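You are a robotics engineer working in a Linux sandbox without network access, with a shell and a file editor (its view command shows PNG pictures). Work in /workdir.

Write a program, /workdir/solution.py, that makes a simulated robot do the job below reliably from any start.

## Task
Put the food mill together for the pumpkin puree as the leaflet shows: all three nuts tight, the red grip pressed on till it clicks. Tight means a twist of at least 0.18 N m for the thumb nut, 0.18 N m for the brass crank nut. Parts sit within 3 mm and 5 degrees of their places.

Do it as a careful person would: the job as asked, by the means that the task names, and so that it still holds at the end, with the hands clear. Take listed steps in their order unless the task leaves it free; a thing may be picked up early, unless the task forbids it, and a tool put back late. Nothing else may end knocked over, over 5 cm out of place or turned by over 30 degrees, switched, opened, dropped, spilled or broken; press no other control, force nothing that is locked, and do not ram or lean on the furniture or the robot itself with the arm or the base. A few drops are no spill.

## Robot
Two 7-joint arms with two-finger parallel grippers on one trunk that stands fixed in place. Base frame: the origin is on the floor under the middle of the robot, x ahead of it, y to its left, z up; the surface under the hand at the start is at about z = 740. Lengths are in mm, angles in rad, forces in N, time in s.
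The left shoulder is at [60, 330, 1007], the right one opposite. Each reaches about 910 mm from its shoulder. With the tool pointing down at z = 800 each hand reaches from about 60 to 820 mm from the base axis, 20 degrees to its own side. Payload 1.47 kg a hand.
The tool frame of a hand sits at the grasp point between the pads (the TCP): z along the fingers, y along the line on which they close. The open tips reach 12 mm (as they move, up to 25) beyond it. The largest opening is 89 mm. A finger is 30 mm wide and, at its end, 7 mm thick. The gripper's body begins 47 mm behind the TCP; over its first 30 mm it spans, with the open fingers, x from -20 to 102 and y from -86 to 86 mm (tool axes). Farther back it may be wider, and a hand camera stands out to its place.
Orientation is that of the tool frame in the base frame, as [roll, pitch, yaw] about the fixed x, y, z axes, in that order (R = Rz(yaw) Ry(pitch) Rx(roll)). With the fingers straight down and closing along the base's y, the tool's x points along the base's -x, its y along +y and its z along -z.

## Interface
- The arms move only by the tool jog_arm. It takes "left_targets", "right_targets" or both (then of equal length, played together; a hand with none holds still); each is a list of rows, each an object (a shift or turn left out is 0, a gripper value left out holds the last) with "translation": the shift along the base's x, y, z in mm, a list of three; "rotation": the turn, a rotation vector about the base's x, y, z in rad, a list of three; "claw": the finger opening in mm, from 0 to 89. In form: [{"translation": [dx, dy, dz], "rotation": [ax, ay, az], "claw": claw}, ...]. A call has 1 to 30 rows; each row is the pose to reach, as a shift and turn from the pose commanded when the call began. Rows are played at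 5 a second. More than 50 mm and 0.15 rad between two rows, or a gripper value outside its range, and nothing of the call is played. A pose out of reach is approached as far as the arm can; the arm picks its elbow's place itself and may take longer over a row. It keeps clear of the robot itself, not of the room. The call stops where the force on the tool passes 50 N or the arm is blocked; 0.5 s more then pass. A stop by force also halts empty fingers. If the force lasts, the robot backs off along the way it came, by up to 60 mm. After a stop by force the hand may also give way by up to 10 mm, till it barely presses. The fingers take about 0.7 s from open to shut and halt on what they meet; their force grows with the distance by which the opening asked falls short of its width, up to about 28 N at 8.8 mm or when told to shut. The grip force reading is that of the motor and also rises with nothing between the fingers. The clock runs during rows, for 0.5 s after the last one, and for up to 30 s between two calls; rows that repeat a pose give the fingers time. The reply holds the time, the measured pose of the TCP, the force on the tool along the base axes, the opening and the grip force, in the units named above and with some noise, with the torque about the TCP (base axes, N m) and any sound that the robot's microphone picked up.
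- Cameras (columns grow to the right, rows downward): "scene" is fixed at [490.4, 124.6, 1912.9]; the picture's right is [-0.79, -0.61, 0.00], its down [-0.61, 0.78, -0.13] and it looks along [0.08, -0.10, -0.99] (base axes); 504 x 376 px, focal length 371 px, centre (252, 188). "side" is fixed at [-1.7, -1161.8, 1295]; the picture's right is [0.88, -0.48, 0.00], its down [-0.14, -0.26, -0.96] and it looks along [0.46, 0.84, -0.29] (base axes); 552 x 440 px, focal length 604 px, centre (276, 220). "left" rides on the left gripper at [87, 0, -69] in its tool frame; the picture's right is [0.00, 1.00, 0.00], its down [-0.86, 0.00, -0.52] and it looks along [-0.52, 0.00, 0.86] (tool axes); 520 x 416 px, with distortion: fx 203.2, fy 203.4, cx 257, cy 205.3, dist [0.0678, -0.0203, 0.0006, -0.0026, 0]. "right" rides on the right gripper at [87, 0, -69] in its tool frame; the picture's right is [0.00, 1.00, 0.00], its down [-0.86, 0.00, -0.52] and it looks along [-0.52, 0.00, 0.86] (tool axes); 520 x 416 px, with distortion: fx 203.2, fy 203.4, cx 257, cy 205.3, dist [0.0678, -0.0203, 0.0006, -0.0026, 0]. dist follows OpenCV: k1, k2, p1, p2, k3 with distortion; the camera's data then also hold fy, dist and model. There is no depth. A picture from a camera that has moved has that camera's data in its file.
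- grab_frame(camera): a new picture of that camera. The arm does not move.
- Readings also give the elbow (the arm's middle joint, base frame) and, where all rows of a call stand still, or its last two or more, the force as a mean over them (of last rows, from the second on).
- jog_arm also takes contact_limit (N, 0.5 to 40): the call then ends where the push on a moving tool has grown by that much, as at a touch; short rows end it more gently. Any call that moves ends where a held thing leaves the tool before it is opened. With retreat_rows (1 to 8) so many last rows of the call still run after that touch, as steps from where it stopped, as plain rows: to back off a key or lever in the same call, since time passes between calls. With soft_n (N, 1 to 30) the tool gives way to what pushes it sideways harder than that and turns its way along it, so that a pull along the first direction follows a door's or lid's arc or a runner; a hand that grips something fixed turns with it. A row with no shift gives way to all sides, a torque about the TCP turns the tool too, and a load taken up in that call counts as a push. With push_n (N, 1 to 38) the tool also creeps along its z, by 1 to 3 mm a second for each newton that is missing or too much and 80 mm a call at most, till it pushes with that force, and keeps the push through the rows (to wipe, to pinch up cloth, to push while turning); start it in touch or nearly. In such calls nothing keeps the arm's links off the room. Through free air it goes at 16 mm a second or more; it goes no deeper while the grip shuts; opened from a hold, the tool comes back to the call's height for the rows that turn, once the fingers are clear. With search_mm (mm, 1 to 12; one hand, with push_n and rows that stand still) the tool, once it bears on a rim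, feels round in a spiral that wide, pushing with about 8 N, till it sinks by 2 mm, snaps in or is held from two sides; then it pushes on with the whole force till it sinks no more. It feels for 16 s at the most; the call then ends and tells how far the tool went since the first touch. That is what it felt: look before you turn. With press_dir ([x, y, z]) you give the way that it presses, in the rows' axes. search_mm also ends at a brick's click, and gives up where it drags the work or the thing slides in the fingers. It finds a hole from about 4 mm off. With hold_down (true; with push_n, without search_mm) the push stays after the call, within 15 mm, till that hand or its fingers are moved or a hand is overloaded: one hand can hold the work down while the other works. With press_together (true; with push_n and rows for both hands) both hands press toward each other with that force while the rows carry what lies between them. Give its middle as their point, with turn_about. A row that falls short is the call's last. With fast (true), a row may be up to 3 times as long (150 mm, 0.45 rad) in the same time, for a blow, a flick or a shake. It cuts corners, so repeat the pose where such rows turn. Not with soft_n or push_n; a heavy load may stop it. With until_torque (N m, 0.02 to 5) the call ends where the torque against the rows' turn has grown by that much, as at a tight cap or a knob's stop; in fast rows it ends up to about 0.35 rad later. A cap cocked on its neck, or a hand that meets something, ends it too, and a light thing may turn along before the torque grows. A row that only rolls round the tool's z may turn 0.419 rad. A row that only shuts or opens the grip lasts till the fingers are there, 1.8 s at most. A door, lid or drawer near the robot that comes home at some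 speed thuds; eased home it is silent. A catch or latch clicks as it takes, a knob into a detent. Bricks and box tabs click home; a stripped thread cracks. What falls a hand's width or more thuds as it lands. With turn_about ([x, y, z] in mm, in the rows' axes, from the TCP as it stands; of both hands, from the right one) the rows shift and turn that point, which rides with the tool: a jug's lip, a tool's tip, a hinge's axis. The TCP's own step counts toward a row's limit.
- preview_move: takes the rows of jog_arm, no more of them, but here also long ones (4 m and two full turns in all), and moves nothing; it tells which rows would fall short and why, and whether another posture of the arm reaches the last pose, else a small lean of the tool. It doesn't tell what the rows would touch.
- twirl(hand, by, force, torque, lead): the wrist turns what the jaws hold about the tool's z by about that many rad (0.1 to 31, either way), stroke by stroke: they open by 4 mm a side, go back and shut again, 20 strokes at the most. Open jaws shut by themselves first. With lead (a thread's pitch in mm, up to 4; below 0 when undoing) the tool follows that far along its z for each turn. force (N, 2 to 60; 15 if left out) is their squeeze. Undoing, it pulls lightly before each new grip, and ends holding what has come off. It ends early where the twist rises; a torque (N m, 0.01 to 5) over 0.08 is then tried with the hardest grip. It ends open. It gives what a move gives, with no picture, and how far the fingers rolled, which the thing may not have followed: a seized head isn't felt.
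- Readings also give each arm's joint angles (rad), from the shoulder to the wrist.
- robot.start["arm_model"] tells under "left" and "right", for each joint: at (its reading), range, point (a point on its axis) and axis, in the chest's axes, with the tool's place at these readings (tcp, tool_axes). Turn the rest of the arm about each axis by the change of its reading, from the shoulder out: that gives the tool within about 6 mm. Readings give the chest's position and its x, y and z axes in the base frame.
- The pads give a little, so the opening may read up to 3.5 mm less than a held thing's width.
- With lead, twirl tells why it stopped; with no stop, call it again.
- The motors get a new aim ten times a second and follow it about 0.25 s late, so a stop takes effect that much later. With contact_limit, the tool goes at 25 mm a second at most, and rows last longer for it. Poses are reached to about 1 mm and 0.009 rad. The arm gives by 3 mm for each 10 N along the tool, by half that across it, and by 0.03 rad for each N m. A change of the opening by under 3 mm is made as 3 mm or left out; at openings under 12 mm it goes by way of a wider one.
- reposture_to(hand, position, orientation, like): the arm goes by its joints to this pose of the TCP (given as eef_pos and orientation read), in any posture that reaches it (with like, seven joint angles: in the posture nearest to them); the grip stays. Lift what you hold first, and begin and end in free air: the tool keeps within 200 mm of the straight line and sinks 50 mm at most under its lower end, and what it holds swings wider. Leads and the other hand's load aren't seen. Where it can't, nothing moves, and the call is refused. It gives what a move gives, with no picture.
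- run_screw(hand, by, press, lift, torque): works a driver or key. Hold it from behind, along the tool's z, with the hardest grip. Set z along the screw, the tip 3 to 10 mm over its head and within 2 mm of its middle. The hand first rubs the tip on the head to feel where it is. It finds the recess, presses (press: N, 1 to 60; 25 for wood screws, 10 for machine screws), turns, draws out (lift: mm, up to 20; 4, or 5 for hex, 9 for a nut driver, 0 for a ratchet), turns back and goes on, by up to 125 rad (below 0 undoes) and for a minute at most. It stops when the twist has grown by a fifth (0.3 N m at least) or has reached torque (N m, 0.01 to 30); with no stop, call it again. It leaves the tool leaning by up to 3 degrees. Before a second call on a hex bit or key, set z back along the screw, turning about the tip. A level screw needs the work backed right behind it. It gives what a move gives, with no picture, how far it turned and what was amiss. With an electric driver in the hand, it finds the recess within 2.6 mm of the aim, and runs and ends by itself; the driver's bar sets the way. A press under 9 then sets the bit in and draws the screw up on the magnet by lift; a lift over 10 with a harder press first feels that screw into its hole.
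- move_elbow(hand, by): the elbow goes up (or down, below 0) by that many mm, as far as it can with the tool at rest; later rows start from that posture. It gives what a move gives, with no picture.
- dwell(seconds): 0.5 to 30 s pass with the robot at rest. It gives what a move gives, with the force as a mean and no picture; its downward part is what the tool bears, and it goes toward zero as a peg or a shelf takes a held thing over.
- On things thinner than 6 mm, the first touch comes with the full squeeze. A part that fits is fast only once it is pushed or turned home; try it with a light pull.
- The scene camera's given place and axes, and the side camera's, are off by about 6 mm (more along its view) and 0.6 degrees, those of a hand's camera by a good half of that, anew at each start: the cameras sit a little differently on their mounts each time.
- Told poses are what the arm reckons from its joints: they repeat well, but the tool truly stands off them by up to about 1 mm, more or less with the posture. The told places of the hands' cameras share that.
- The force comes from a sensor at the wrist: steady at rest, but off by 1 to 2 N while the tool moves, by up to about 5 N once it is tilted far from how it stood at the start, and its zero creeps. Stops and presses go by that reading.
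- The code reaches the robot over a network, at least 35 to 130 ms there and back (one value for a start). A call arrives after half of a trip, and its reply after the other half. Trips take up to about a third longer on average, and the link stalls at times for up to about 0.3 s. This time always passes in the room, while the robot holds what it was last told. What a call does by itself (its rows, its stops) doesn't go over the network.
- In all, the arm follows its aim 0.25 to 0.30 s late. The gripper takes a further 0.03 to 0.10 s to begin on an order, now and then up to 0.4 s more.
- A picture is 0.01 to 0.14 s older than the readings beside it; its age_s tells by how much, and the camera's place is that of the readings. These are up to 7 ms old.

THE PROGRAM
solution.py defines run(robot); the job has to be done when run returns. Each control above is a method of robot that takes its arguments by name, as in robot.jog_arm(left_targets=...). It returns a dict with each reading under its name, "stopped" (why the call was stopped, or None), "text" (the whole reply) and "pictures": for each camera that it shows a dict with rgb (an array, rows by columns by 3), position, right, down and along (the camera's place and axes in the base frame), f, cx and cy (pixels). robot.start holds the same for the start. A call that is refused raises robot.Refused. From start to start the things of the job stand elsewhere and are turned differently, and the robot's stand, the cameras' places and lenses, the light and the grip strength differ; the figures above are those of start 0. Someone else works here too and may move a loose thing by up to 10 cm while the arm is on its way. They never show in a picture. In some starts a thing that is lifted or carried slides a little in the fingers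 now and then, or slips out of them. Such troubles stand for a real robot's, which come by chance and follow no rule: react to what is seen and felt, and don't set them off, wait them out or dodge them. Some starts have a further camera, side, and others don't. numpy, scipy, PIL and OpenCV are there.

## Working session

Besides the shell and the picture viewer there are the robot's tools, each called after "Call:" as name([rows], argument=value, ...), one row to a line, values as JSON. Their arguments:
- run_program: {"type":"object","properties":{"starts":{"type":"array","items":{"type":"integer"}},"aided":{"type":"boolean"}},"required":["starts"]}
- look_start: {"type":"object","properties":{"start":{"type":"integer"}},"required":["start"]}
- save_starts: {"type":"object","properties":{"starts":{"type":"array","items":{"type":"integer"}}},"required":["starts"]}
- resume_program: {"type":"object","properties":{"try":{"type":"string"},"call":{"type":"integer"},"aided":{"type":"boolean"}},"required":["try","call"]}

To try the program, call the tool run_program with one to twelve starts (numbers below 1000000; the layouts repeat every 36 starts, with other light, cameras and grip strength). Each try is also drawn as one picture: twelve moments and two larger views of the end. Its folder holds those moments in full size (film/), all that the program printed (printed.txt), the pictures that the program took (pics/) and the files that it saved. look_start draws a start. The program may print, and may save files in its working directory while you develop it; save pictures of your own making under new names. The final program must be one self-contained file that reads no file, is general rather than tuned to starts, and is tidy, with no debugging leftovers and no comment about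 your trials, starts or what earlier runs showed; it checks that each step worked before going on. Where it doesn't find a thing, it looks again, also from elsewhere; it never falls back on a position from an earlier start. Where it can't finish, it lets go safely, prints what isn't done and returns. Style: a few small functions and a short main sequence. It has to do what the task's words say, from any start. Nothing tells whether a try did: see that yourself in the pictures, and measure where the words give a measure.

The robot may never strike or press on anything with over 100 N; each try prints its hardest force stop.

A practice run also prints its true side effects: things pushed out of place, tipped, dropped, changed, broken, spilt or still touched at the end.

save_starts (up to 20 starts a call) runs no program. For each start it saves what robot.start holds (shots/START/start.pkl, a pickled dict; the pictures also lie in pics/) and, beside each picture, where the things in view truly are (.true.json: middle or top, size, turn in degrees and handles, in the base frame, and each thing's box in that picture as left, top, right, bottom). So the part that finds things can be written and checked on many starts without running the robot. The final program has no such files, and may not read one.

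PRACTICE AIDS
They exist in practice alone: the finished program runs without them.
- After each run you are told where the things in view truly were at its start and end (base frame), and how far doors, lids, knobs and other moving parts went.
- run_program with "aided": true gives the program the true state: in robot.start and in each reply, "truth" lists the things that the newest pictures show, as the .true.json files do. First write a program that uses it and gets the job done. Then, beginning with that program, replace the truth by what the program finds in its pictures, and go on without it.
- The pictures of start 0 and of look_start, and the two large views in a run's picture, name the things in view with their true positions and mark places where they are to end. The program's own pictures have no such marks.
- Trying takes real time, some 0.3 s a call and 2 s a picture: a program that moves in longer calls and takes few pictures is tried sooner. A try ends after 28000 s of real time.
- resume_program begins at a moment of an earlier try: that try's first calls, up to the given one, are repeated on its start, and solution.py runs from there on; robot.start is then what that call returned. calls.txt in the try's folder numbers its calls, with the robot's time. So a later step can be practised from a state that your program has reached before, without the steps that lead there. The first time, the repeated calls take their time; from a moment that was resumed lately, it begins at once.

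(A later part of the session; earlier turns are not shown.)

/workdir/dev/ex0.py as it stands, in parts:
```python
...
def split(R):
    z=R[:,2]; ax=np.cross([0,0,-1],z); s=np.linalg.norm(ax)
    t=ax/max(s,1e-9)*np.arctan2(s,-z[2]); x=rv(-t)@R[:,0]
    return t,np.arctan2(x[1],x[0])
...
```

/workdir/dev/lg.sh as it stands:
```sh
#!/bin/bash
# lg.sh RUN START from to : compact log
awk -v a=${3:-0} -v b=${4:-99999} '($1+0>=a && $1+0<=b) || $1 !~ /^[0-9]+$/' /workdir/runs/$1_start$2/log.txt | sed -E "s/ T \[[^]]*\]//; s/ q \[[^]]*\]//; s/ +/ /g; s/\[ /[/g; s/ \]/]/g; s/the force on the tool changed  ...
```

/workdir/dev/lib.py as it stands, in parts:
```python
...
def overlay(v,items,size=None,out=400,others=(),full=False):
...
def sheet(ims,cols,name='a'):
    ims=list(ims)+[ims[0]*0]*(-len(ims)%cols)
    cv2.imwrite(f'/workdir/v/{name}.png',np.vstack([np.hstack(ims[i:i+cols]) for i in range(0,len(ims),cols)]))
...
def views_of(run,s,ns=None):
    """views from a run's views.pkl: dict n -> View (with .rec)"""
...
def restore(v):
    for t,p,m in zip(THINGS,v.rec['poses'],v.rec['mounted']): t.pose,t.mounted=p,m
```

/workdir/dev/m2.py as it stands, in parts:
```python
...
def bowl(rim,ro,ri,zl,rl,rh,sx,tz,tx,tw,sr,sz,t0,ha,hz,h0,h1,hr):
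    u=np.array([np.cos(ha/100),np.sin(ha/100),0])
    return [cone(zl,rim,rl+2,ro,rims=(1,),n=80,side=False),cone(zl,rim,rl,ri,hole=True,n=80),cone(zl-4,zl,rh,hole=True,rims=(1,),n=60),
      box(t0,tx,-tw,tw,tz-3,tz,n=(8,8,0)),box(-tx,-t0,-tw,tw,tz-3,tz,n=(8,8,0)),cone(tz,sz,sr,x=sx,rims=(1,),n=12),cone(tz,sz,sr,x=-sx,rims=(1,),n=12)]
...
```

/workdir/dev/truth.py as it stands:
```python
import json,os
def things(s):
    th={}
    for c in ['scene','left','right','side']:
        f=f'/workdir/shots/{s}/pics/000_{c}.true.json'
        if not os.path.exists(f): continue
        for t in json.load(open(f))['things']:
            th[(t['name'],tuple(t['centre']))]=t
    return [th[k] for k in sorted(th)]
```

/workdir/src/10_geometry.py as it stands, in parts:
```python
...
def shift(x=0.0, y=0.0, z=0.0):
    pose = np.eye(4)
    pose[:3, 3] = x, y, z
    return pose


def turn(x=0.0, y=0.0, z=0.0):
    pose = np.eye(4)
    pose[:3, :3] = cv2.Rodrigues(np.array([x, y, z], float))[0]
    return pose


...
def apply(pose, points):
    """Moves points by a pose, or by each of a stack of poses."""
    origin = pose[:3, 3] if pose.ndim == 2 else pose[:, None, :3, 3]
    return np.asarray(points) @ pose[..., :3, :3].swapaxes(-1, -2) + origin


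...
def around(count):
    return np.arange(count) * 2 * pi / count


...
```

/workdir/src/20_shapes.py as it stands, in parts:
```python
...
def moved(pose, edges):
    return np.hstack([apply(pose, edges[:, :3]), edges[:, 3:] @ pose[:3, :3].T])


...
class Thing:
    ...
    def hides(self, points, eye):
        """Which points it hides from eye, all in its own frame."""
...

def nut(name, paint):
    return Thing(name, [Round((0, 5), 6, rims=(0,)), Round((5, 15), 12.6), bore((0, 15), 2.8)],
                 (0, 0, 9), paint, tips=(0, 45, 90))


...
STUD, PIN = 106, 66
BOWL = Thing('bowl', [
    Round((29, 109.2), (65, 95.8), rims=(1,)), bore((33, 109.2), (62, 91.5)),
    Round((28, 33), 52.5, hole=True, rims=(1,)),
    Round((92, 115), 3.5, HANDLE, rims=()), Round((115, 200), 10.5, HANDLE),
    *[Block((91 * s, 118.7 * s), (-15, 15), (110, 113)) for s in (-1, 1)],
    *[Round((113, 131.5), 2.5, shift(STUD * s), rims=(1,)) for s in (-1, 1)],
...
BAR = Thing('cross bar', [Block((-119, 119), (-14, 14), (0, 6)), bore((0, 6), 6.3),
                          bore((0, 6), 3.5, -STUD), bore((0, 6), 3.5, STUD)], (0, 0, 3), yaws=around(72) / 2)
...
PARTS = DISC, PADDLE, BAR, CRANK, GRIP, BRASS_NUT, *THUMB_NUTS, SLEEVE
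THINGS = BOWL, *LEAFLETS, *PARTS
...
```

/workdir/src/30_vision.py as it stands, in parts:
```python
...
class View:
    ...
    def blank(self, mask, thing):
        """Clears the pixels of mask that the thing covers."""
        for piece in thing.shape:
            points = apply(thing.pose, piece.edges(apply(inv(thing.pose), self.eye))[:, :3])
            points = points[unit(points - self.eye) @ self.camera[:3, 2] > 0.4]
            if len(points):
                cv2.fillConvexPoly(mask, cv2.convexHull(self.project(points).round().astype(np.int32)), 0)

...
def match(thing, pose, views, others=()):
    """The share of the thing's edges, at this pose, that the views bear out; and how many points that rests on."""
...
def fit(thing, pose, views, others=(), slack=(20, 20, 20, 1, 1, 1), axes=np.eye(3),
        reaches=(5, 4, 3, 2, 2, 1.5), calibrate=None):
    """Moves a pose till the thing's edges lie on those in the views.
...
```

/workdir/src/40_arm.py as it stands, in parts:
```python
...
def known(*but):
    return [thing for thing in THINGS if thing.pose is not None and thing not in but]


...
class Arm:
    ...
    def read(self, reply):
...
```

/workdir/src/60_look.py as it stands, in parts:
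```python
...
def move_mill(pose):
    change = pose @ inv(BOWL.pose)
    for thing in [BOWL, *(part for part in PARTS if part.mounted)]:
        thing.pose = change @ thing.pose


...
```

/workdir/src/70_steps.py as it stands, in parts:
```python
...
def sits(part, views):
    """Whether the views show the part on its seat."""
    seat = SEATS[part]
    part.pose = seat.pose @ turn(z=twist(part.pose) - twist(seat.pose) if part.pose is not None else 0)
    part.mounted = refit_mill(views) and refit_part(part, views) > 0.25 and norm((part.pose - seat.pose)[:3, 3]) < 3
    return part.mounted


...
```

```bash
cd /workdir && for s in 0 12 16 28; do echo == $s; grep -E 'refit_mill|FAILED|MOUNTED' runs/017_start$s/log.txt | sed -E 's/ +/ /g; s/bowl \[[^]]*\]//; s/ t0.0//; s/w[0-9]+ //; s/= refit_mill//' | cut -c1-90 | paste - - ; done
```

```text
== 0
 52 t109  True m0.52/389  y-89.8 ERR [-0.5 0.4 0. ] (y-90 t0)	 54 t115  True m0.31/22  y-89.8 ERR [-0.1 0.3 0. ] (y-90 t0)
 59 t121  True m0.50/221  y-89.8 ERR [-0.5 0.5 0. ] (y-90 t0)	 59 t121 = mount MOUNTED sieve disc
 69 t138 FAILED in pick the paddle is not where it was	 75 t144  True m0.51/899  y-90.4 ERR [-0.6 -1.3 0. ] (y-90 t0)
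 75 t144  True m0.50/894  y-90.4 ERR [-0.5 -1.4 0. ] (y-90 t0)	 87 t165  True m0.63/368  y-90.5 ERR [-0.8 -1.1 0. ] (y-90 t0)
 89 t170  True m0.58/319  y-90.5 ERR [-0.5 -1.1 0. ] (y-90 t0)	 94 t177  True m0.62/326  y-90.6 ERR [-0.8 -0.8 0. ] (y-90 t0)
 94 t177 = mount MOUNTED paddle	 109 t201  True m0.61/413  y-90.4 ERR [-1. -1. 0.] (y-90 t0)
 111 t204  True m0.58/397  y-90.5 ERR [-0.9 -1. 0. ] (y-90 t0)	 116 t215  True m0.54/376  y-90.5 ERR [-0.5 -1.3 -0. ] (y-90 t0)
 116 t215 = mount MOUNTED sleeve	 132 t241  True m0.66/204  y-89.7 ERR [ 0.3 0.1 -0. ] (y-90 t0)
 134 t244  True m0.62/184  y-89.8 ERR [-0.6 0.6 0. ] (y-90 t0)	 139 t252  True m0.62/234  y-89.8 ERR [-0.6 0.3 0. ] (y-90 t0)
 139 t252 = mount MOUNTED cross bar	 156 t280  True m0.53/218  y-90.2 ERR [ 0.2 -1.4 0. ] (y-90 t0)
 158 t283  True m0.49/189  y-90.3 ERR [ 0.5 -1.2 0. ] (y-90 t0)	 163 t290  True m0.53/189  y-90.3 ERR [ 0.4 -0.4 -0. ] (y-90 t0)
 163 t290 = mount MOUNTED first thumb nut	 166 t293  True m0.56/187  y-90.3 ERR [-0. -0.4 -0. ] (y-90 t0)
== 12
 53 t110  True m0.51/392  y-90.1 ERR [ 0.2 -1.7 -0. ] (y-90 t0)	 55 t116  True m0.37/37  y-90.1 ERR [ 0.2 -1.9 -0. ] (y-90 t0)
 60 t122  True m0.46/240  y-90.0 ERR [ 0.2 -1.6 -0. ] (y-90 t0)	 60 t122 = mount MOUNTED sieve disc
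 76 t148  True m0.60/305  y-90.1 ERR [-2.4 0.8 -0. ] (y-90 t0)	 78 t153  True m0.51/291  y-89.9 ERR [-2.2 1. -0. ] (y-90 t0)
 83 t160  True m0.55/299  y-89.9 ERR [-2.4 1. -0. ] (y-90 t0)	 83 t160 = mount MOUNTED paddle
 103 t195  True m0.53/413  y-90.0 ERR [-2.5 0.9 -0. ] (y-90 t0)	 105 t198  True m0.52/401  y-90.0 ERR [-2.4 0.9 -0. ] (y-90 t0)
 110 t208  True m0.47/391  y-89.9 ERR [-2.3 1. -0. ] (y-90 t0)	 110 t208 = mount MOUNTED sleeve
 127 t234  True m0.48/185  y-89.8 ERR [-0. -1.1 -0. ] (y-90 t0)	 129 t236  True m0.52/196  y-89.7 ERR [-0.1 -1.4 -0. ] (y-90 t0)
 134 t244  True m0.49/305  y-89.7 ERR [-0.2 -1.9 -0. ] (y-90 t0)	 134 t244 = mount MOUNTED cross bar
 150 t270  False m0.19/190  y-89.7 ERR [-0.2 -1.9 -0. ] (y-90 t0)	 150 t270 FAILED in insert the bowl is not where it was
 163 t289  True m0.64/682  y-90.0 ERR [-0.3 -1.8 -0. ] (y-90 t0)	 163 t289  True m0.63/690  y-90.0 ERR [-0.2 -1.8 -0. ] (y-90 t0)
 179 t315  True m0.34/165  y-89.7 ERR [-1.5 0.6 -0. ] (y-90 t0)	 181 t318  True m0.39/156  y-90.5 ERR [-1.2 0.8 -0. ] (y-90 t0)
 186 t324  True m0.38/161  y-90.3 ERR [-1.5 0.5 -0. ] (y-90 t0)	 186 t324 = mount MOUNTED first thumb nut
 189 t327  True m0.39/163  y-90.6 ERR [-1.1 0.7 -0. ] (y-90 t0)	 255 t533  False m0.22/268  y-90.6 ERR [-12.1 0.7 -0. ] (y-95 t0)
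 255 t533 FAILED in tighten the first thumb nut did not get tight	
== 16
 54 t110  True m0.57/389  y-86.8 ERR [ 0.2 1.4 -0. ] (y-87 t0)	 56 t116  True m0.47/55  y-86.8 ERR [ 0.4 1.4 -0. ] (y-87 t0)
 61 t122  True m0.46/313  y-86.8 ERR [ 0.4 1.1 -0. ] (y-87 t0)	 61 t122 = mount MOUNTED sieve disc
 77 t149  True m0.58/386  y-86.8 ERR [ 0.4 1.6 -0. ] (y-87 t0)	 79 t154  True m0.53/362  y-86.9 ERR [ 0.3 1.2 -0. ] (y-87 t0)
 84 t161  True m0.55/405  y-86.8 ERR [ 0.3 1.5 -0. ] (y-87 t0)	 84 t161 = mount MOUNTED paddle
 99 t187  True m0.56/419  y-86.9 ERR [ 0.2 1.3 -0. ] (y-87 t0)	 101 t190  True m0.57/412  y-86.8 ERR [ 0.3 1.4 -0. ] (y-87 t0)
 106 t200  True m0.51/411  y-86.8 ERR [ 0.4 1.3 -0. ] (y-87 t0)	 106 t200 = mount MOUNTED sleeve
 122 t224  True m0.69/193  y-86.2 ERR [-0.9 0.1 -0. ] (y-87 t0)	 124 t226  True m0.60/182  y-86.3 ERR [-1.2 0.5 -0. ] (y-87 t0)
 130 t248  True m0.39/243  y-86.2 ERR [-0. -0. -0.] (y-84 t0)	 130 t248 = mount MOUNTED cross bar
 146 t272  True m0.42/224  y-86.7 ERR [ 1.7 0.6 -0. ] (y-84 t0)	 148 t275  True m0.42/171  y-86.1 ERR [ 1.5 0.5 -0. ] (y-84 t0)
 154 t298  True m0.44/197  y-86.3 ERR [ 0.2 1.4 -0. ] (y-87 t0)	 154 t298 = mount MOUNTED first thumb nut
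 158 t302  True m0.52/158  y-86.6 ERR [ 0.5 0.9 -0. ] (y-87 t0)	 219 t468  False m0.24/115  y-86.6 ERR [-4.5 0.9 -0. ] (y-88 t0)
 219 t468 FAILED in tighten the first thumb nut did not get tight	
== 28
 52 t101  True m0.59/384  y-91.1 ERR [-0.6 0.4 0. ] (y-91 t0)	 54 t107  True m0.44/24  y-91.1 ERR [-0.6 -0.2 0. ] (y-91 t0)
 59 t113  True m0.57/230  y-91.0 ERR [-0.6 0.2 0. ] (y-91 t0)	 59 t113 = mount MOUNTED sieve disc
 76 t140  True m0.68/314  y-90.9 ERR [-1.2 1.8 0. ] (y-91 t0)	 78 t145  True m0.70/235  y-90.9 ERR [-1.2 1.5 -0. ] (y-91 t0)
 83 t152  True m0.59/357  y-90.9 ERR [-1. 1.6 -0. ] (y-91 t0)	 83 t152 = mount MOUNTED paddle
 98 t177  True m0.54/399  y-90.8 ERR [-0.8 1.5 -0. ] (y-91 t0)	 100 t179  True m0.53/386  y-90.9 ERR [-0.8 1.5 -0. ] (y-91 t0)
 105 t190  True m0.42/372  y-90.9 ERR [-0.6 1.5 -0. ] (y-91 t0)	 105 t190 = mount MOUNTED sleeve
 122 t214  True m0.63/236  y-91.2 ERR [-1. 0.5 -0. ] (y-91 t0)	 124 t216  True m0.58/254  y-91.2 ERR [-0.9 0.7 -0. ] (y-91 t0)
 129 t224  True m0.55/346  y-91.2 ERR [-0.9 0.6 -0. ] (y-91 t0)	 129 t224 = mount MOUNTED cross bar
 145 t248  True m0.44/209  y-92.6 ERR [-0. 0.5 -0. ] (y-91 t0)	 147 t251  True m0.45/186  y-92.7 ERR [ 0.2 0.6 -0. ] (y-91 t0)
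 153 t262  True m0.42/208  y-92.4 ERR [-0.3 1.2 -0. ] (y-91 t0)	 153 t262 = mount MOUNTED first thumb nut
 156 t264  True m0.43/182  y-91.8 ERR [-0.3 1.1 -0. ] (y-91 t0)	 243 t527 FAILED in tighten the first thumb nut did not get tight
```

```bash
cd /workdir && W=220 dev/lg.sh 017 23 160 173; echo; W=220 dev/lg.sh 017 16 120 131; cat > dev/q2.py <<'EOF'
exec(open('/workdir/dev/lib.py').read())
ims=[]
for s,ns in ((12,(150,179,189,255)),(23,(164,172,179,222))):
    for n,v in views_of('017',s,ns).items():
        restore(v); ims.append(overlay(v,[(BOWL,BOWL.pose)],others=known(),full=1.0))
sheet(ims,4)
EOF
python3 dev/q2.py
```

```text
 160 t287 . l rep [616.4 29.1 942.] [-179.8 -0.3 -90.] F [-0.4, 0.3, -1.1] g 28.1 Ey 230.9 
 161 t288 . l 2 [615.8 30.9 935.3] [179.7 -0.1 -90.] F [0.0, 0.6, -1.0] g 28.1 Ey 231.0 
 162 t288 look left
 162 t288 = refit_load from [39.6 0.1 26.5] moved [1.1 0.3 0.] [0.2 -0.2 -0.3] cross bar [615.2 -9.8 911.9] y-89.8 t0.2 ERR [-0.8 0.2 -1.1] (y-90 t0)
 162 t288 load match 0.66/91
 162 t288 = refit_mill True m0.72/187 bowl [625.5 16.1 806.] y-89.7 t0.0 ERR [-1.5 1.1 -0.] (y-90 t0)
 163 t290 . l 7 {cl: 4} [615.8 30.8 917.2] [179.7 -0.1 -90.] F [-0.3, 0.1, -1.2] g 28.1 Ey 229.9 
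 164 t290 look left
 164 t290 = refit_load from [40.7 0.4 26.5] moved [-0.1 0.2 -0.2] [0.1 0. 0.] cross bar [615.1 -9.8 894.] y-89.8 t0.2 ERR [-0.9 0.2 -1.] (y-90 t0)
 164 t290 load match 0.67/91
 164 t290 = refit_mill True m0.67/186 bowl [625.2 16.1 806.] y-89.7 t0.0 ERR [-1.8 1.1 -0.] (y-90 t0)
 165 t292 . l 2 [614.8 31.1 917.2] [179.6 -0.5 -90.] F [-0.1, 0.4, -1.3] g 28.1 Ey 230.8 
 166 t294 . l 14 {cl: 4} [614.5 30.9 887.7] [179.6 -0.6 -90.] F [0.1, 0.2, -0.1] g 28.1 Ey 229.0 ["stopped in row 10 (left hand): TOUCH
 167 t311 . l 3 {'push_n': 8, 'search_mm': 4} [606.8 25.7 883.6] [-179.8 -0.5 -88.] F [1.1, 2.0, 7.7] g 28.1 Ey 230.2 ['the left tool went since the first touch: [-8.6, -4.9, -3.7]']
 168 t312 . l 4 {cl: 4} [606.8 25.9 883.6] [-179.7 -0.5 -88.] F [-0.4, 0.8, 0.0] g 28.1 Ey 230.1 ["stopped in row 3 (left hand): TOUCH
 169 t321 . l 3 {'push_n': 8, 'search_mm': 4} [603.3 23.7 878.5] [-179. 1.6 -88.1] F [2.3, 0.0, -1.2] g 28.1 Ey 225.9 ['the left tool went since the first touch: [-3.7, -2.0, -5.1]', 'stopped in row 3 (left hand): it san
 169 t321 = lower True above -1.0
 170 t323 . l 3 [602.8 23.9 878.3] [-179. 1.5 -88.1] F [-0.1, 0.3, -0.1] g 46.4 Ey 225.9 
 170 t323 = insert 
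 171 t324 . l 5 [602.6 23.8 923.7] [-179. 1.5 -88.1] F [-0.1, 0.5, -0.6] g 46.4 Ey 231.2 
 172 t324 look left
 172 t324 = refit_mill False m0.12/235 bowl [625.2 16.1 806.] y-89.7 t0.0 ERR [8.2 6.1 -0.] (y-88 t0)
 172 t324 = sits False cross bar
 173 t325 . l 2 [602.8 23.7 947.2] [-179. 1.5 -88.1] F [-0.2, 0.0, -0.1] g 46.4 Ey 232.0 
 File "solution.py", line 1444, in g
 r = f(*a, **kw)
 File "solution.py", line 1162, in insert
 raise Failed(f'the {part.name} does not go onto its seat')
<run_path>.Failed: the first thumb nut does not go onto its seat

During handling of the above exception, another exception occurred:

Traceback (most recent call last):
 File "solution.py", line 1510, in run
 _run(_Proxy(robot))
 ~~~~^^^^^^^^^^^^^^^
 File "solution.py", line 1349, in run
 mount(arms, nut)
 ~~~~~^^^^^^^^^^^
 File "solution.py", line 1444, in g
 r = f(*a, **kw)
 File "solution.py", line 1219, in mount
 if carry(arms, part, avoid):
 ~~~~~^^^^^^^^^^^^^^^^^^^
 File "solution.py", line 1207, in carry
 (insert if direct else set_down)(arm, goal)
 ~~~~~~~~~~~~~~~~~~~~~~~~~~~~~~~~^^^^^^^^^^^
 File "solution.py", line 1450, in g
 raise RuntimeError('dev guard')
RuntimeError: dev guard


 120 t223 . l rep [624.7 -76.9 941.8] [-179.6 0.3 -86.9] F [-0.8, -0.6, -1.2] g 27.9 Ey 169.0 
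 121 t224 . l 2 [626.1 -75.7 937.6] [179.9 -0.3 -86.9] F [0.0, 0.0, -1.3] g 27.9 Ey 171.9 
 122 t224 look left
 122 t224 = refit_load from [39.6 -0.2 27.2] moved [1.4 1.1 -0.] [-0.1 -0. -0.3] cross bar [627.3 -116.8 913.7] y93.5 t0.5 ERR [-0.7 0.2 -1.3] (y-87 t1)
 122 t224 load match 0.70/90
 122 t224 = refit_mill True m0.69/193 bowl [636.1 -90.9 806.] y-86.2 t0.0 ERR [-0.9 0.1 -0.] (y-87 t0)
 123 t226 . l 7 {cl: 4} [625.5 -76.4 917.5] [-179.7 0. -86.9] F [-0.1, 0.1, -1.4] g 27.9 Ey 172.9 
 124 t226 look left
 124 t226 = refit_load from [41. 0.9 27.1] moved [-0.1 -0.2 0.8] [-0.1 -0. 0.] cross bar [627.1 -117.3 892.6] y93.5 t0.1 ERR [-0.9 0.7 -1.4] (y-87 t0)
 124 t226 load match 0.65/90
 124 t226 = refit_mill True m0.60/182 bowl [635.8 -90.5 806.] y-86.3 t0.0 ERR [-1.2 0.5 -0.] (y-87 t0)
 125 t228 . l 2 [624.1 -75.6 917.6] [-179.5 -0.3 -86.4] F [0.0, -0.2, -1.3] g 27.9 Ey 176.0 
 126 t231 . l 14 {cl: 4} [624.9 -75.7 888.6] [-179.5 -0.4 -86.4] F [0.0, 0.2, -0.1] g 27.9 Ey 177.1 ["stopped in row 11 (left hand): TOUCH
 127 t245 . l 3 {'push_n': 8, 'search_mm': 4} [622.8 -75.1 880.5] [179.9 0.7 -84.1] F [1.2, -2.7, -1.0] g 27.9 Ey 173.9 ['the left tool went since the first touch: [-2.4, 0.5, -7.8]', 'stopped in row 3 (left hand): it sa
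 127 t245 = lower True above -0.8
 128 t247 . l 3 [622.9 -73.7 881.4] [179.9 0.7 -84.1] F [-0.1, -0.1, -0.4] g 46.2 Ey 175.0 
 128 t247 = insert 
 129 t248 . l 5 [623.4 -73.6 926.8] [179.9 0.6 -84.1] F [0.1, -0.1, -0.4] g 46.2 Ey 173.1 
 130 t248 look left
 130 t248 = refit_mill True m0.39/243 bowl [636. -90. 806.] y-86.2 t0.0 ERR [-0. -0. -0.] (y-84 t0)
 130 t248 = refit_part m0.53/91 cross bar [626.3 -116.2 856.4] y96.4 t0.0 ERR [-0.7 -0.2 -0.6] (y-84 t0)
 130 t248 = sits True cross bar
 130 t248 = mount MOUNTED cross bar
 130 t248 > mount first thumb nut
 130 t248 > locate first thumb nut
 131 t250 . l 2 [623.1 -74. 949.1] [179.9 0.6 -84.1] F [-0.4, -0.1, -0.3] g 46.2 Ey 168.0 
```

View /workdir/v/a.png

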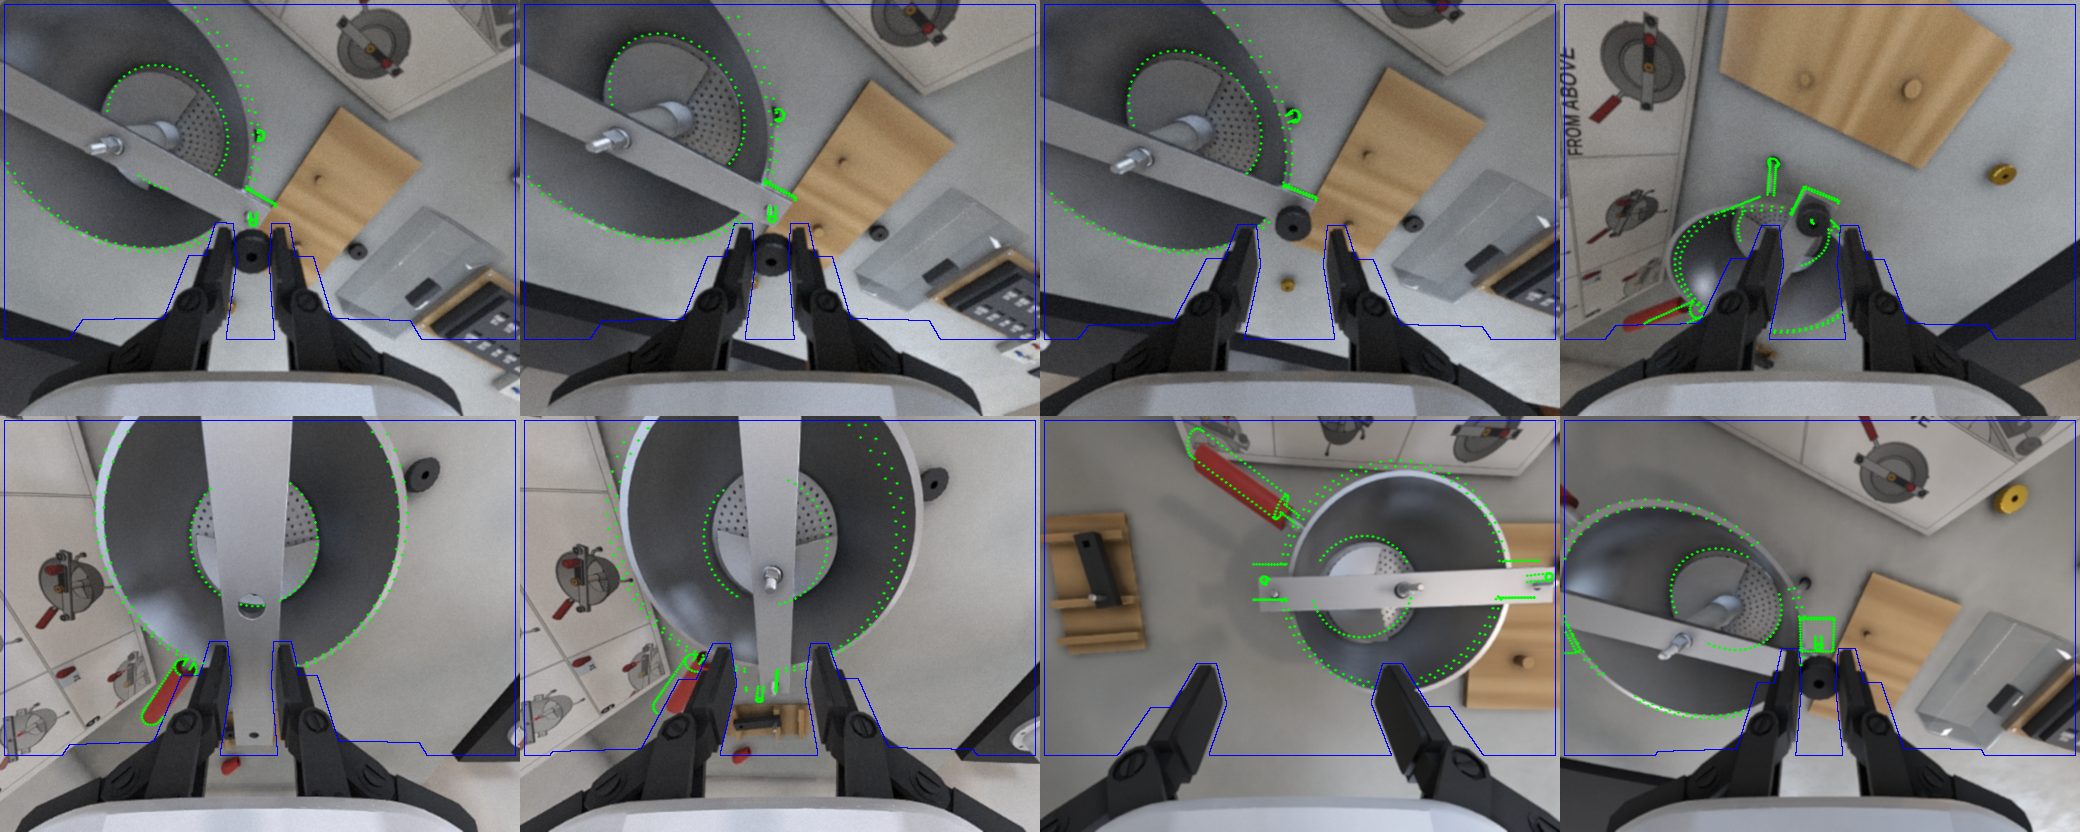

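```bash
cd /workdir && python3 - <<'EOF'
p='src/20_shapes.py'; s=open(p).read()
s=s.replace('''def nut(name, paint):''','''class Mill(Thing):
    """The bowl. Parts in it go with it and hide some of its edges; the bar adds its own."""

    def outline(self, pose, eye):
        edges = super().outline(pose, eye)
        if BAR.mounted:
            at = inv(self.pose) @ BAR.pose
            edges = np.vstack([edges, moved(at, BAR.outline(pose @ at, eye))])
        for part in PARTS:
            if part.mounted:
                back = inv(part.pose) @ self.pose
                edges = edges[~part.hides(apply(back, edges[:, :3]), apply(back @ inv(pose), eye))]
        return edges


def nut(name, paint):''').replace("BOWL = Thing('bowl'","BOWL = Mill('bowl'")
open(p,'w').write(s)
EOF
cat > dev/q2.py <<'EOF'
exec(open('/workdir/dev/lib.py').read())
import re
def tb(v):
    t=v.rec['truth']['food mill bowl'][0]; return shift(*t['centre'][:2],740)@turn(z=radians(t['yaw']))@shift(25.5,-11)
def er(M,T): return norm(apply(M,[(106,0,0),(-106,0,0)])-apply(T,[(106,0,0),(-106,0,0)]),axis=1).max()
rng=np.random.default_rng(0)
SL=(3,3,0.01,1e-5,1e-5,0.03)
if __name__=='__main__':
  for s in map(int,sys.argv[1:]):
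    ns=sorted({int(l.split()[0]) for l in open(f'/workdir/runs/017_start{s}/log.txt') if 'refit_mill' in l})
    V=views_of('017',s,ns); o=[]
    for n,v in V.items():
        restore(v); T=tb(v)
        if s==23 and n>172: break
        move_mill(T)
        oth=[t for t in known(BOWL) if not t.mounted]
        if v.rec['load']: v.blank(v.clear,THINGS[v.rec['load']])
        M=fit(BOWL,T,[v],oth,SL); m=match(BOWL,M,[v],oth); r=[]
        t0=time.time()
        for k in range(2):
            a=rng.uniform(0,7); P=shift(12*cos(a),12*sin(a))@T@turn(z=rng.uniform(-.12,.12))
            m0=match(BOWL,fit(BOWL,P,[v],oth,SL),[v],oth)[0]
            C=[]
            for dx,dy,a in [(0,0,0)]+[(10*cos(b),10*sin(b),a) for b in around(4) for a in (-.07,.07)]:
                Q=fit(BOWL,shift(dx,dy)@P@turn(z=a),[v],oth,(10,10,.01,1e-5,1e-5,.1),reaches=(14,10,7,5,3,2)); C.append((match(BOWL,Q,[v],oth)[0],er(Q,M)))
            r.append('p%.2f b%.2f e%.1f (%d ok, wrong %.2f)'%(m0,*max(C),sum(c[1]<1.5 for c in C),max([c[0] for c in C if c[1]>3]+[0])))
        print(s,n,'bar' if BAR.mounted else '   ','m%.2f/%d e%.1f'%(*m,er(M,T)),*r,'%.1fs'%((time.time()-t0)/2))
EOF
export OMP_NUM_THREADS=1 OPENBLAS_NUM_THREADS=1; python3 dev/q2.py 12 23 > /tmp/a.txt & python3 dev/q2.py 16 28 > /tmp/b.txt; wait; cat /tmp/a.txt /tmp/b.txt
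```

```text
12 53     m0.50/396 e1.7 p0.09 b0.50 e0.1 (1 ok, wrong 0.18) p0.11 b0.50 e0.1 (1 ok, wrong 0.26) 1.2s
12 55     m0.17/41 e0.3 p0.15 b0.23 e20.5 (0 ok, wrong 0.23) p0.14 b0.20 e18.2 (0 ok, wrong 0.20) 1.1s
12 60     m0.46/240 e1.6 p0.13 b0.42 e0.5 (1 ok, wrong 0.16) p0.13 b0.45 e0.5 (1 ok, wrong 0.32) 1.1s
12 76     m0.60/309 e2.9 p0.13 b0.43 e3.7 (0 ok, wrong 0.43) p0.12 b0.59 e0.1 (1 ok, wrong 0.40) 1.0s
12 78     m0.49/290 e2.6 p0.08 b0.50 e0.5 (1 ok, wrong 0.39) p0.10 b0.42 e3.5 (0 ok, wrong 0.42) 1.0s
12 83     m0.55/301 e2.6 p0.09 b0.54 e0.2 (1 ok, wrong 0.39) p0.13 b0.49 e0.7 (1 ok, wrong 0.42) 1.1s
12 103     m0.53/413 e2.7 p0.11 b0.53 e0.1 (3 ok, wrong 0.31) p0.12 b0.53 e0.1 (1 ok, wrong 0.32) 1.0s
12 105     m0.52/401 e2.7 p0.10 b0.51 e0.1 (1 ok, wrong 0.33) p0.11 b0.51 e0.2 (1 ok, wrong 0.35) 1.3s
12 110     m0.46/391 e2.5 p0.08 b0.43 e0.6 (1 ok, wrong 0.22) p0.13 b0.46 e0.4 (1 ok, wrong 0.22) 1.4s
12 127     m0.48/202 e1.4 p0.16 b0.47 e0.3 (2 ok, wrong 0.45) p0.10 b0.47 e0.3 (1 ok, wrong 0.42) 1.3s
12 129     m0.51/201 e1.4 p0.08 b0.48 e5.9 (0 ok, wrong 0.48) p0.13 b0.47 e5.9 (0 ok, wrong 0.47) 1.0s
12 134     m0.49/313 e2.0 p0.11 b0.44 e0.8 (1 ok, wrong 0.25) p0.26 b0.48 e0.3 (1 ok, wrong 0.36) 1.0s
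12 150 bar m0.43/310 e2.7 p0.08 b0.43 e0.2 (1 ok, wrong 0.24) p0.08 b0.39 e0.8 (1 ok, wrong 0.26) 1.4s
12 163 bar m0.59/486 e2.0 p0.15 b0.59 e0.0 (1 ok, wrong 0.31) p0.15 b0.59 e0.0 (2 ok, wrong 0.23) 1.3s
12 179 bar m0.44/298 e1.9 p0.20 b0.39 e1.4 (1 ok, wrong 0.26) p0.12 b0.38 e1.8 (0 ok, wrong 0.25) 1.2s
12 181 bar m0.44/256 e1.9 p0.10 b0.40 e1.8 (0 ok, wrong 0.25) p0.07 b0.37 e2.1 (0 ok, wrong 0.19) 1.2s
12 186 bar m0.45/252 e2.2 p0.17 b0.44 e0.1 (1 ok, wrong 0.31) p0.10 b0.45 e0.1 (1 ok, wrong 0.20) 1.2s
12 189 bar m0.45/247 e2.0 p0.10 b0.45 e0.5 (1 ok, wrong 0.31) p0.11 b0.44 e0.5 (1 ok, wrong 0.31) 1.2s
12 255 bar m0.45/349 e2.1 p0.19 b0.38 e2.3 (0 ok, wrong 0.28) p0.14 b0.42 e1.0 (1 ok, wrong 0.30) 1.3s
23 53     m0.58/386 e2.4 p0.08 b0.58 e0.1 (1 ok, wrong 0.32) p0.09 b0.57 e0.1 (2 ok, wrong 0.16) 1.1s
23 55     m0.43/32 e1.4 p0.17 b0.23 e7.4 (0 ok, wrong 0.23) p0.14 b0.25 e2.5 (0 ok, wrong 0.25) 0.9s
23 60     m0.50/224 e2.4 p0.13 b0.50 e0.0 (1 ok, wrong 0.37) p0.08 b0.20 e7.4 (0 ok, wrong 0.20) 1.0s
23 76     m0.63/313 e0.4 p0.14 b0.63 e0.0 (2 ok, wrong 0.45) p0.20 b0.63 e0.1 (2 ok, wrong 0.38) 1.0s
23 78     m0.59/261 e0.9 p0.13 b0.59 e0.1 (1 ok, wrong 0.42) p0.12 b0.36 e1.4 (1 ok, wrong 0.22) 1.0s
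23 83     m0.59/346 e0.7 p0.08 b0.59 e0.1 (1 ok, wrong 0.41) p0.14 b0.59 e0.1 (1 ok, wrong 0.41) 1.0s
23 102     m0.63/472 e0.9 p0.12 b0.63 e0.0 (1 ok, wrong 0.38) p0.17 b0.63 e0.0 (1 ok, wrong 0.39) 1.2s
23 138     m0.53/417 e0.7 p0.11 b0.52 e0.2 (2 ok, wrong 0.32) p0.21 b0.52 e0.2 (1 ok, wrong 0.33) 0.9s
23 140     m0.51/407 e0.6 p0.14 b0.50 e0.1 (1 ok, wrong 0.32) p0.07 b0.51 e0.1 (1 ok, wrong 0.23) 0.9s
23 146     m0.43/387 e0.6 p0.05 b0.40 e1.6 (0 ok, wrong 0.34) p0.06 b0.20 e8.9 (0 ok, wrong 0.20) 0.9s
23 162     m0.72/200 e2.2 p0.05 b0.72 e0.0 (1 ok, wrong 0.49) p0.08 b0.47 e7.9 (0 ok, wrong 0.47) 0.9s
23 164     m0.67/186 e2.4 p0.13 b0.67 e0.1 (2 ok, wrong 0.62) p0.07 b0.67 e0.1 (1 ok, wrong 0.62) 0.8s
23 172     m0.60/221 e2.2 p0.15 b0.60 e0.0 (1 ok, wrong 0.42) p0.07 b0.60 e0.0 (1 ok, wrong 0.39) 1.0s
16 54     m0.57/393 e1.5 p0.08 b0.57 e0.1 (1 ok, wrong 0.20) p0.18 b0.56 e0.1 (1 ok, wrong 0.36) 1.3s
16 56     m0.46/59 e2.1 p0.14 b0.20 e14.3 (0 ok, wrong 0.20) p0.08 b0.18 e18.6 (0 ok, wrong 0.18) 1.2s
16 61     m0.46/313 e1.3 p0.09 b0.18 e4.3 (0 ok, wrong 0.18) p0.07 b0.22 e4.6 (0 ok, wrong 0.22) 1.3s
16 77     m0.58/387 e1.8 p0.17 b0.58 e0.1 (1 ok, wrong 0.36) p0.06 b0.57 e0.1 (2 ok, wrong 0.36) 1.4s
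16 79     m0.53/361 e1.3 p0.10 b0.49 e0.9 (2 ok, wrong 0.21) p0.05 b0.29 e2.4 (0 ok, wrong 0.23) 1.5s
16 84     m0.54/405 e1.7 p0.17 b0.55 e0.1 (1 ok, wrong 0.37) p0.09 b0.54 e0.2 (1 ok, wrong 0.40) 1.5s
16 99     m0.56/426 e1.4 p0.08 b0.56 e0.2 (3 ok, wrong 0.24) p0.15 b0.56 e0.1 (2 ok, wrong 0.33) 1.5s
16 101     m0.57/412 e1.5 p0.15 b0.57 e0.1 (2 ok, wrong 0.25) p0.09 b0.57 e0.1 (2 ok, wrong 0.40) 1.5s
16 106     m0.51/411 e1.5 p0.13 b0.51 e0.2 (3 ok, wrong 0.21) p0.10 b0.50 e0.1 (1 ok, wrong 0.25) 1.4s
16 122     m0.69/195 e2.0 p0.11 b0.69 e0.0 (1 ok, wrong 0.58) p0.10 b0.69 e0.0 (1 ok, wrong 0.43) 1.2s
16 124     m0.60/184 e2.1 p0.10 b0.60 e0.0 (3 ok, wrong 0.37) p0.09 b0.60 e0.0 (2 ok, wrong 0.37) 1.2s
16 130     m0.61/208 e1.3 p0.09 b0.61 e0.0 (1 ok, wrong 0.48) p0.15 b0.61 e0.0 (1 ok, wrong 0.47) 1.2s
16 146 bar m0.41/350 e3.1 p0.09 b0.47 e2.5 (0 ok, wrong 0.29) p0.09 b0.48 e2.8 (0 ok, wrong 0.34) 1.6s
16 148 bar m0.40/297 e1.9 p0.08 b0.48 e4.3 (0 ok, wrong 0.48) p0.10 b0.40 e4.4 (0 ok, wrong 0.40) 1.6s
16 154 bar m0.43/293 e2.3 p0.17 b0.43 e1.4 (1 ok, wrong 0.34) p0.21 b0.43 e1.7 (1 ok, wrong 0.41) 1.6s
16 158 bar m0.44/261 e2.0 p0.07 b0.43 e0.4 (1 ok, wrong 0.40) p0.11 b0.43 e1.0 (3 ok, wrong 0.29) 1.6s
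16 219 bar m0.53/187 e3.9 p0.17 b0.54 e2.5 (0 ok, wrong 0.43) p0.12 b0.54 e2.4 (0 ok, wrong 0.39) 1.5s
28 52     m0.59/384 e0.9 p0.14 b0.59 e0.1 (1 ok, wrong 0.26) p0.09 b0.58 e0.1 (1 ok, wrong 0.32) 1.0s
28 54     m0.46/27 e0.7 p0.11 b0.29 e6.7 (0 ok, wrong 0.29) p0.09 b0.44 e5.5 (0 ok, wrong 0.44) 0.9s
28 59     m0.57/230 e0.7 p0.07 b0.43 e1.0 (1 ok, wrong 0.40) p0.10 b0.40 e8.0 (0 ok, wrong 0.40) 1.0s
28 76     m0.68/315 e2.3 p0.12 b0.68 e0.0 (1 ok, wrong 0.43) p0.08 b0.68 e0.1 (1 ok, wrong 0.47) 0.9s
28 78     m0.70/234 e2.0 p0.08 b0.70 e0.0 (1 ok, wrong 0.52) p0.08 b0.70 e0.0 (1 ok, wrong 0.51) 0.8s
28 83     m0.59/358 e2.0 p0.11 b0.59 e0.0 (1 ok, wrong 0.25) p0.16 b0.59 e0.0 (1 ok, wrong 0.41) 0.8s
28 98     m0.54/399 e1.8 p0.17 b0.54 e0.2 (1 ok, wrong 0.32) p0.12 b0.54 e0.2 (2 ok, wrong 0.32) 0.9s
28 100     m0.52/386 e1.8 p0.08 b0.52 e0.2 (2 ok, wrong 0.31) p0.17 b0.52 e0.2 (1 ok, wrong 0.33) 1.1s
28 105     m0.42/371 e1.6 p0.09 b0.41 e0.2 (1 ok, wrong 0.21) p0.08 b0.19 e3.0 (0 ok, wrong 0.19) 1.2s
28 122     m0.62/236 e1.6 p0.10 b0.58 e0.7 (1 ok, wrong 0.48) p0.07 b0.58 e0.5 (1 ok, wrong 0.45) 1.1s
28 124     m0.55/255 e1.4 p0.13 b0.45 e1.1 (1 ok, wrong 0.39) p0.13 b0.54 e0.3 (1 ok, wrong 0.37) 1.2s
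28 129     m0.54/345 e1.4 p0.10 b0.31 e20.9 (0 ok, wrong 0.31) p0.11 b0.55 e0.1 (1 ok, wrong 0.19) 1.1s
28 145 bar m0.46/344 e1.4 p0.11 b0.43 e1.8 (0 ok, wrong 0.32) p0.06 b0.43 e2.0 (0 ok, wrong 0.32) 1.3s
28 147 bar m0.47/299 e1.6 p0.08 b0.46 e0.4 (1 ok, wrong 0.23) p0.08 b0.46 e0.4 (2 ok, wrong 0.20) 1.5s
28 153 bar m0.48/305 e1.7 p0.20 b0.48 e0.3 (1 ok, wrong 0.39) p0.05 b0.48 e0.2 (1 ok, wrong 0.26) 1.6s
28 156 bar m0.52/266 e1.6 p0.14 b0.52 e0.2 (4 ok, wrong 0.35) p0.13 b0.40 e1.8 (0 ok, wrong 0.36) 1.4s
```

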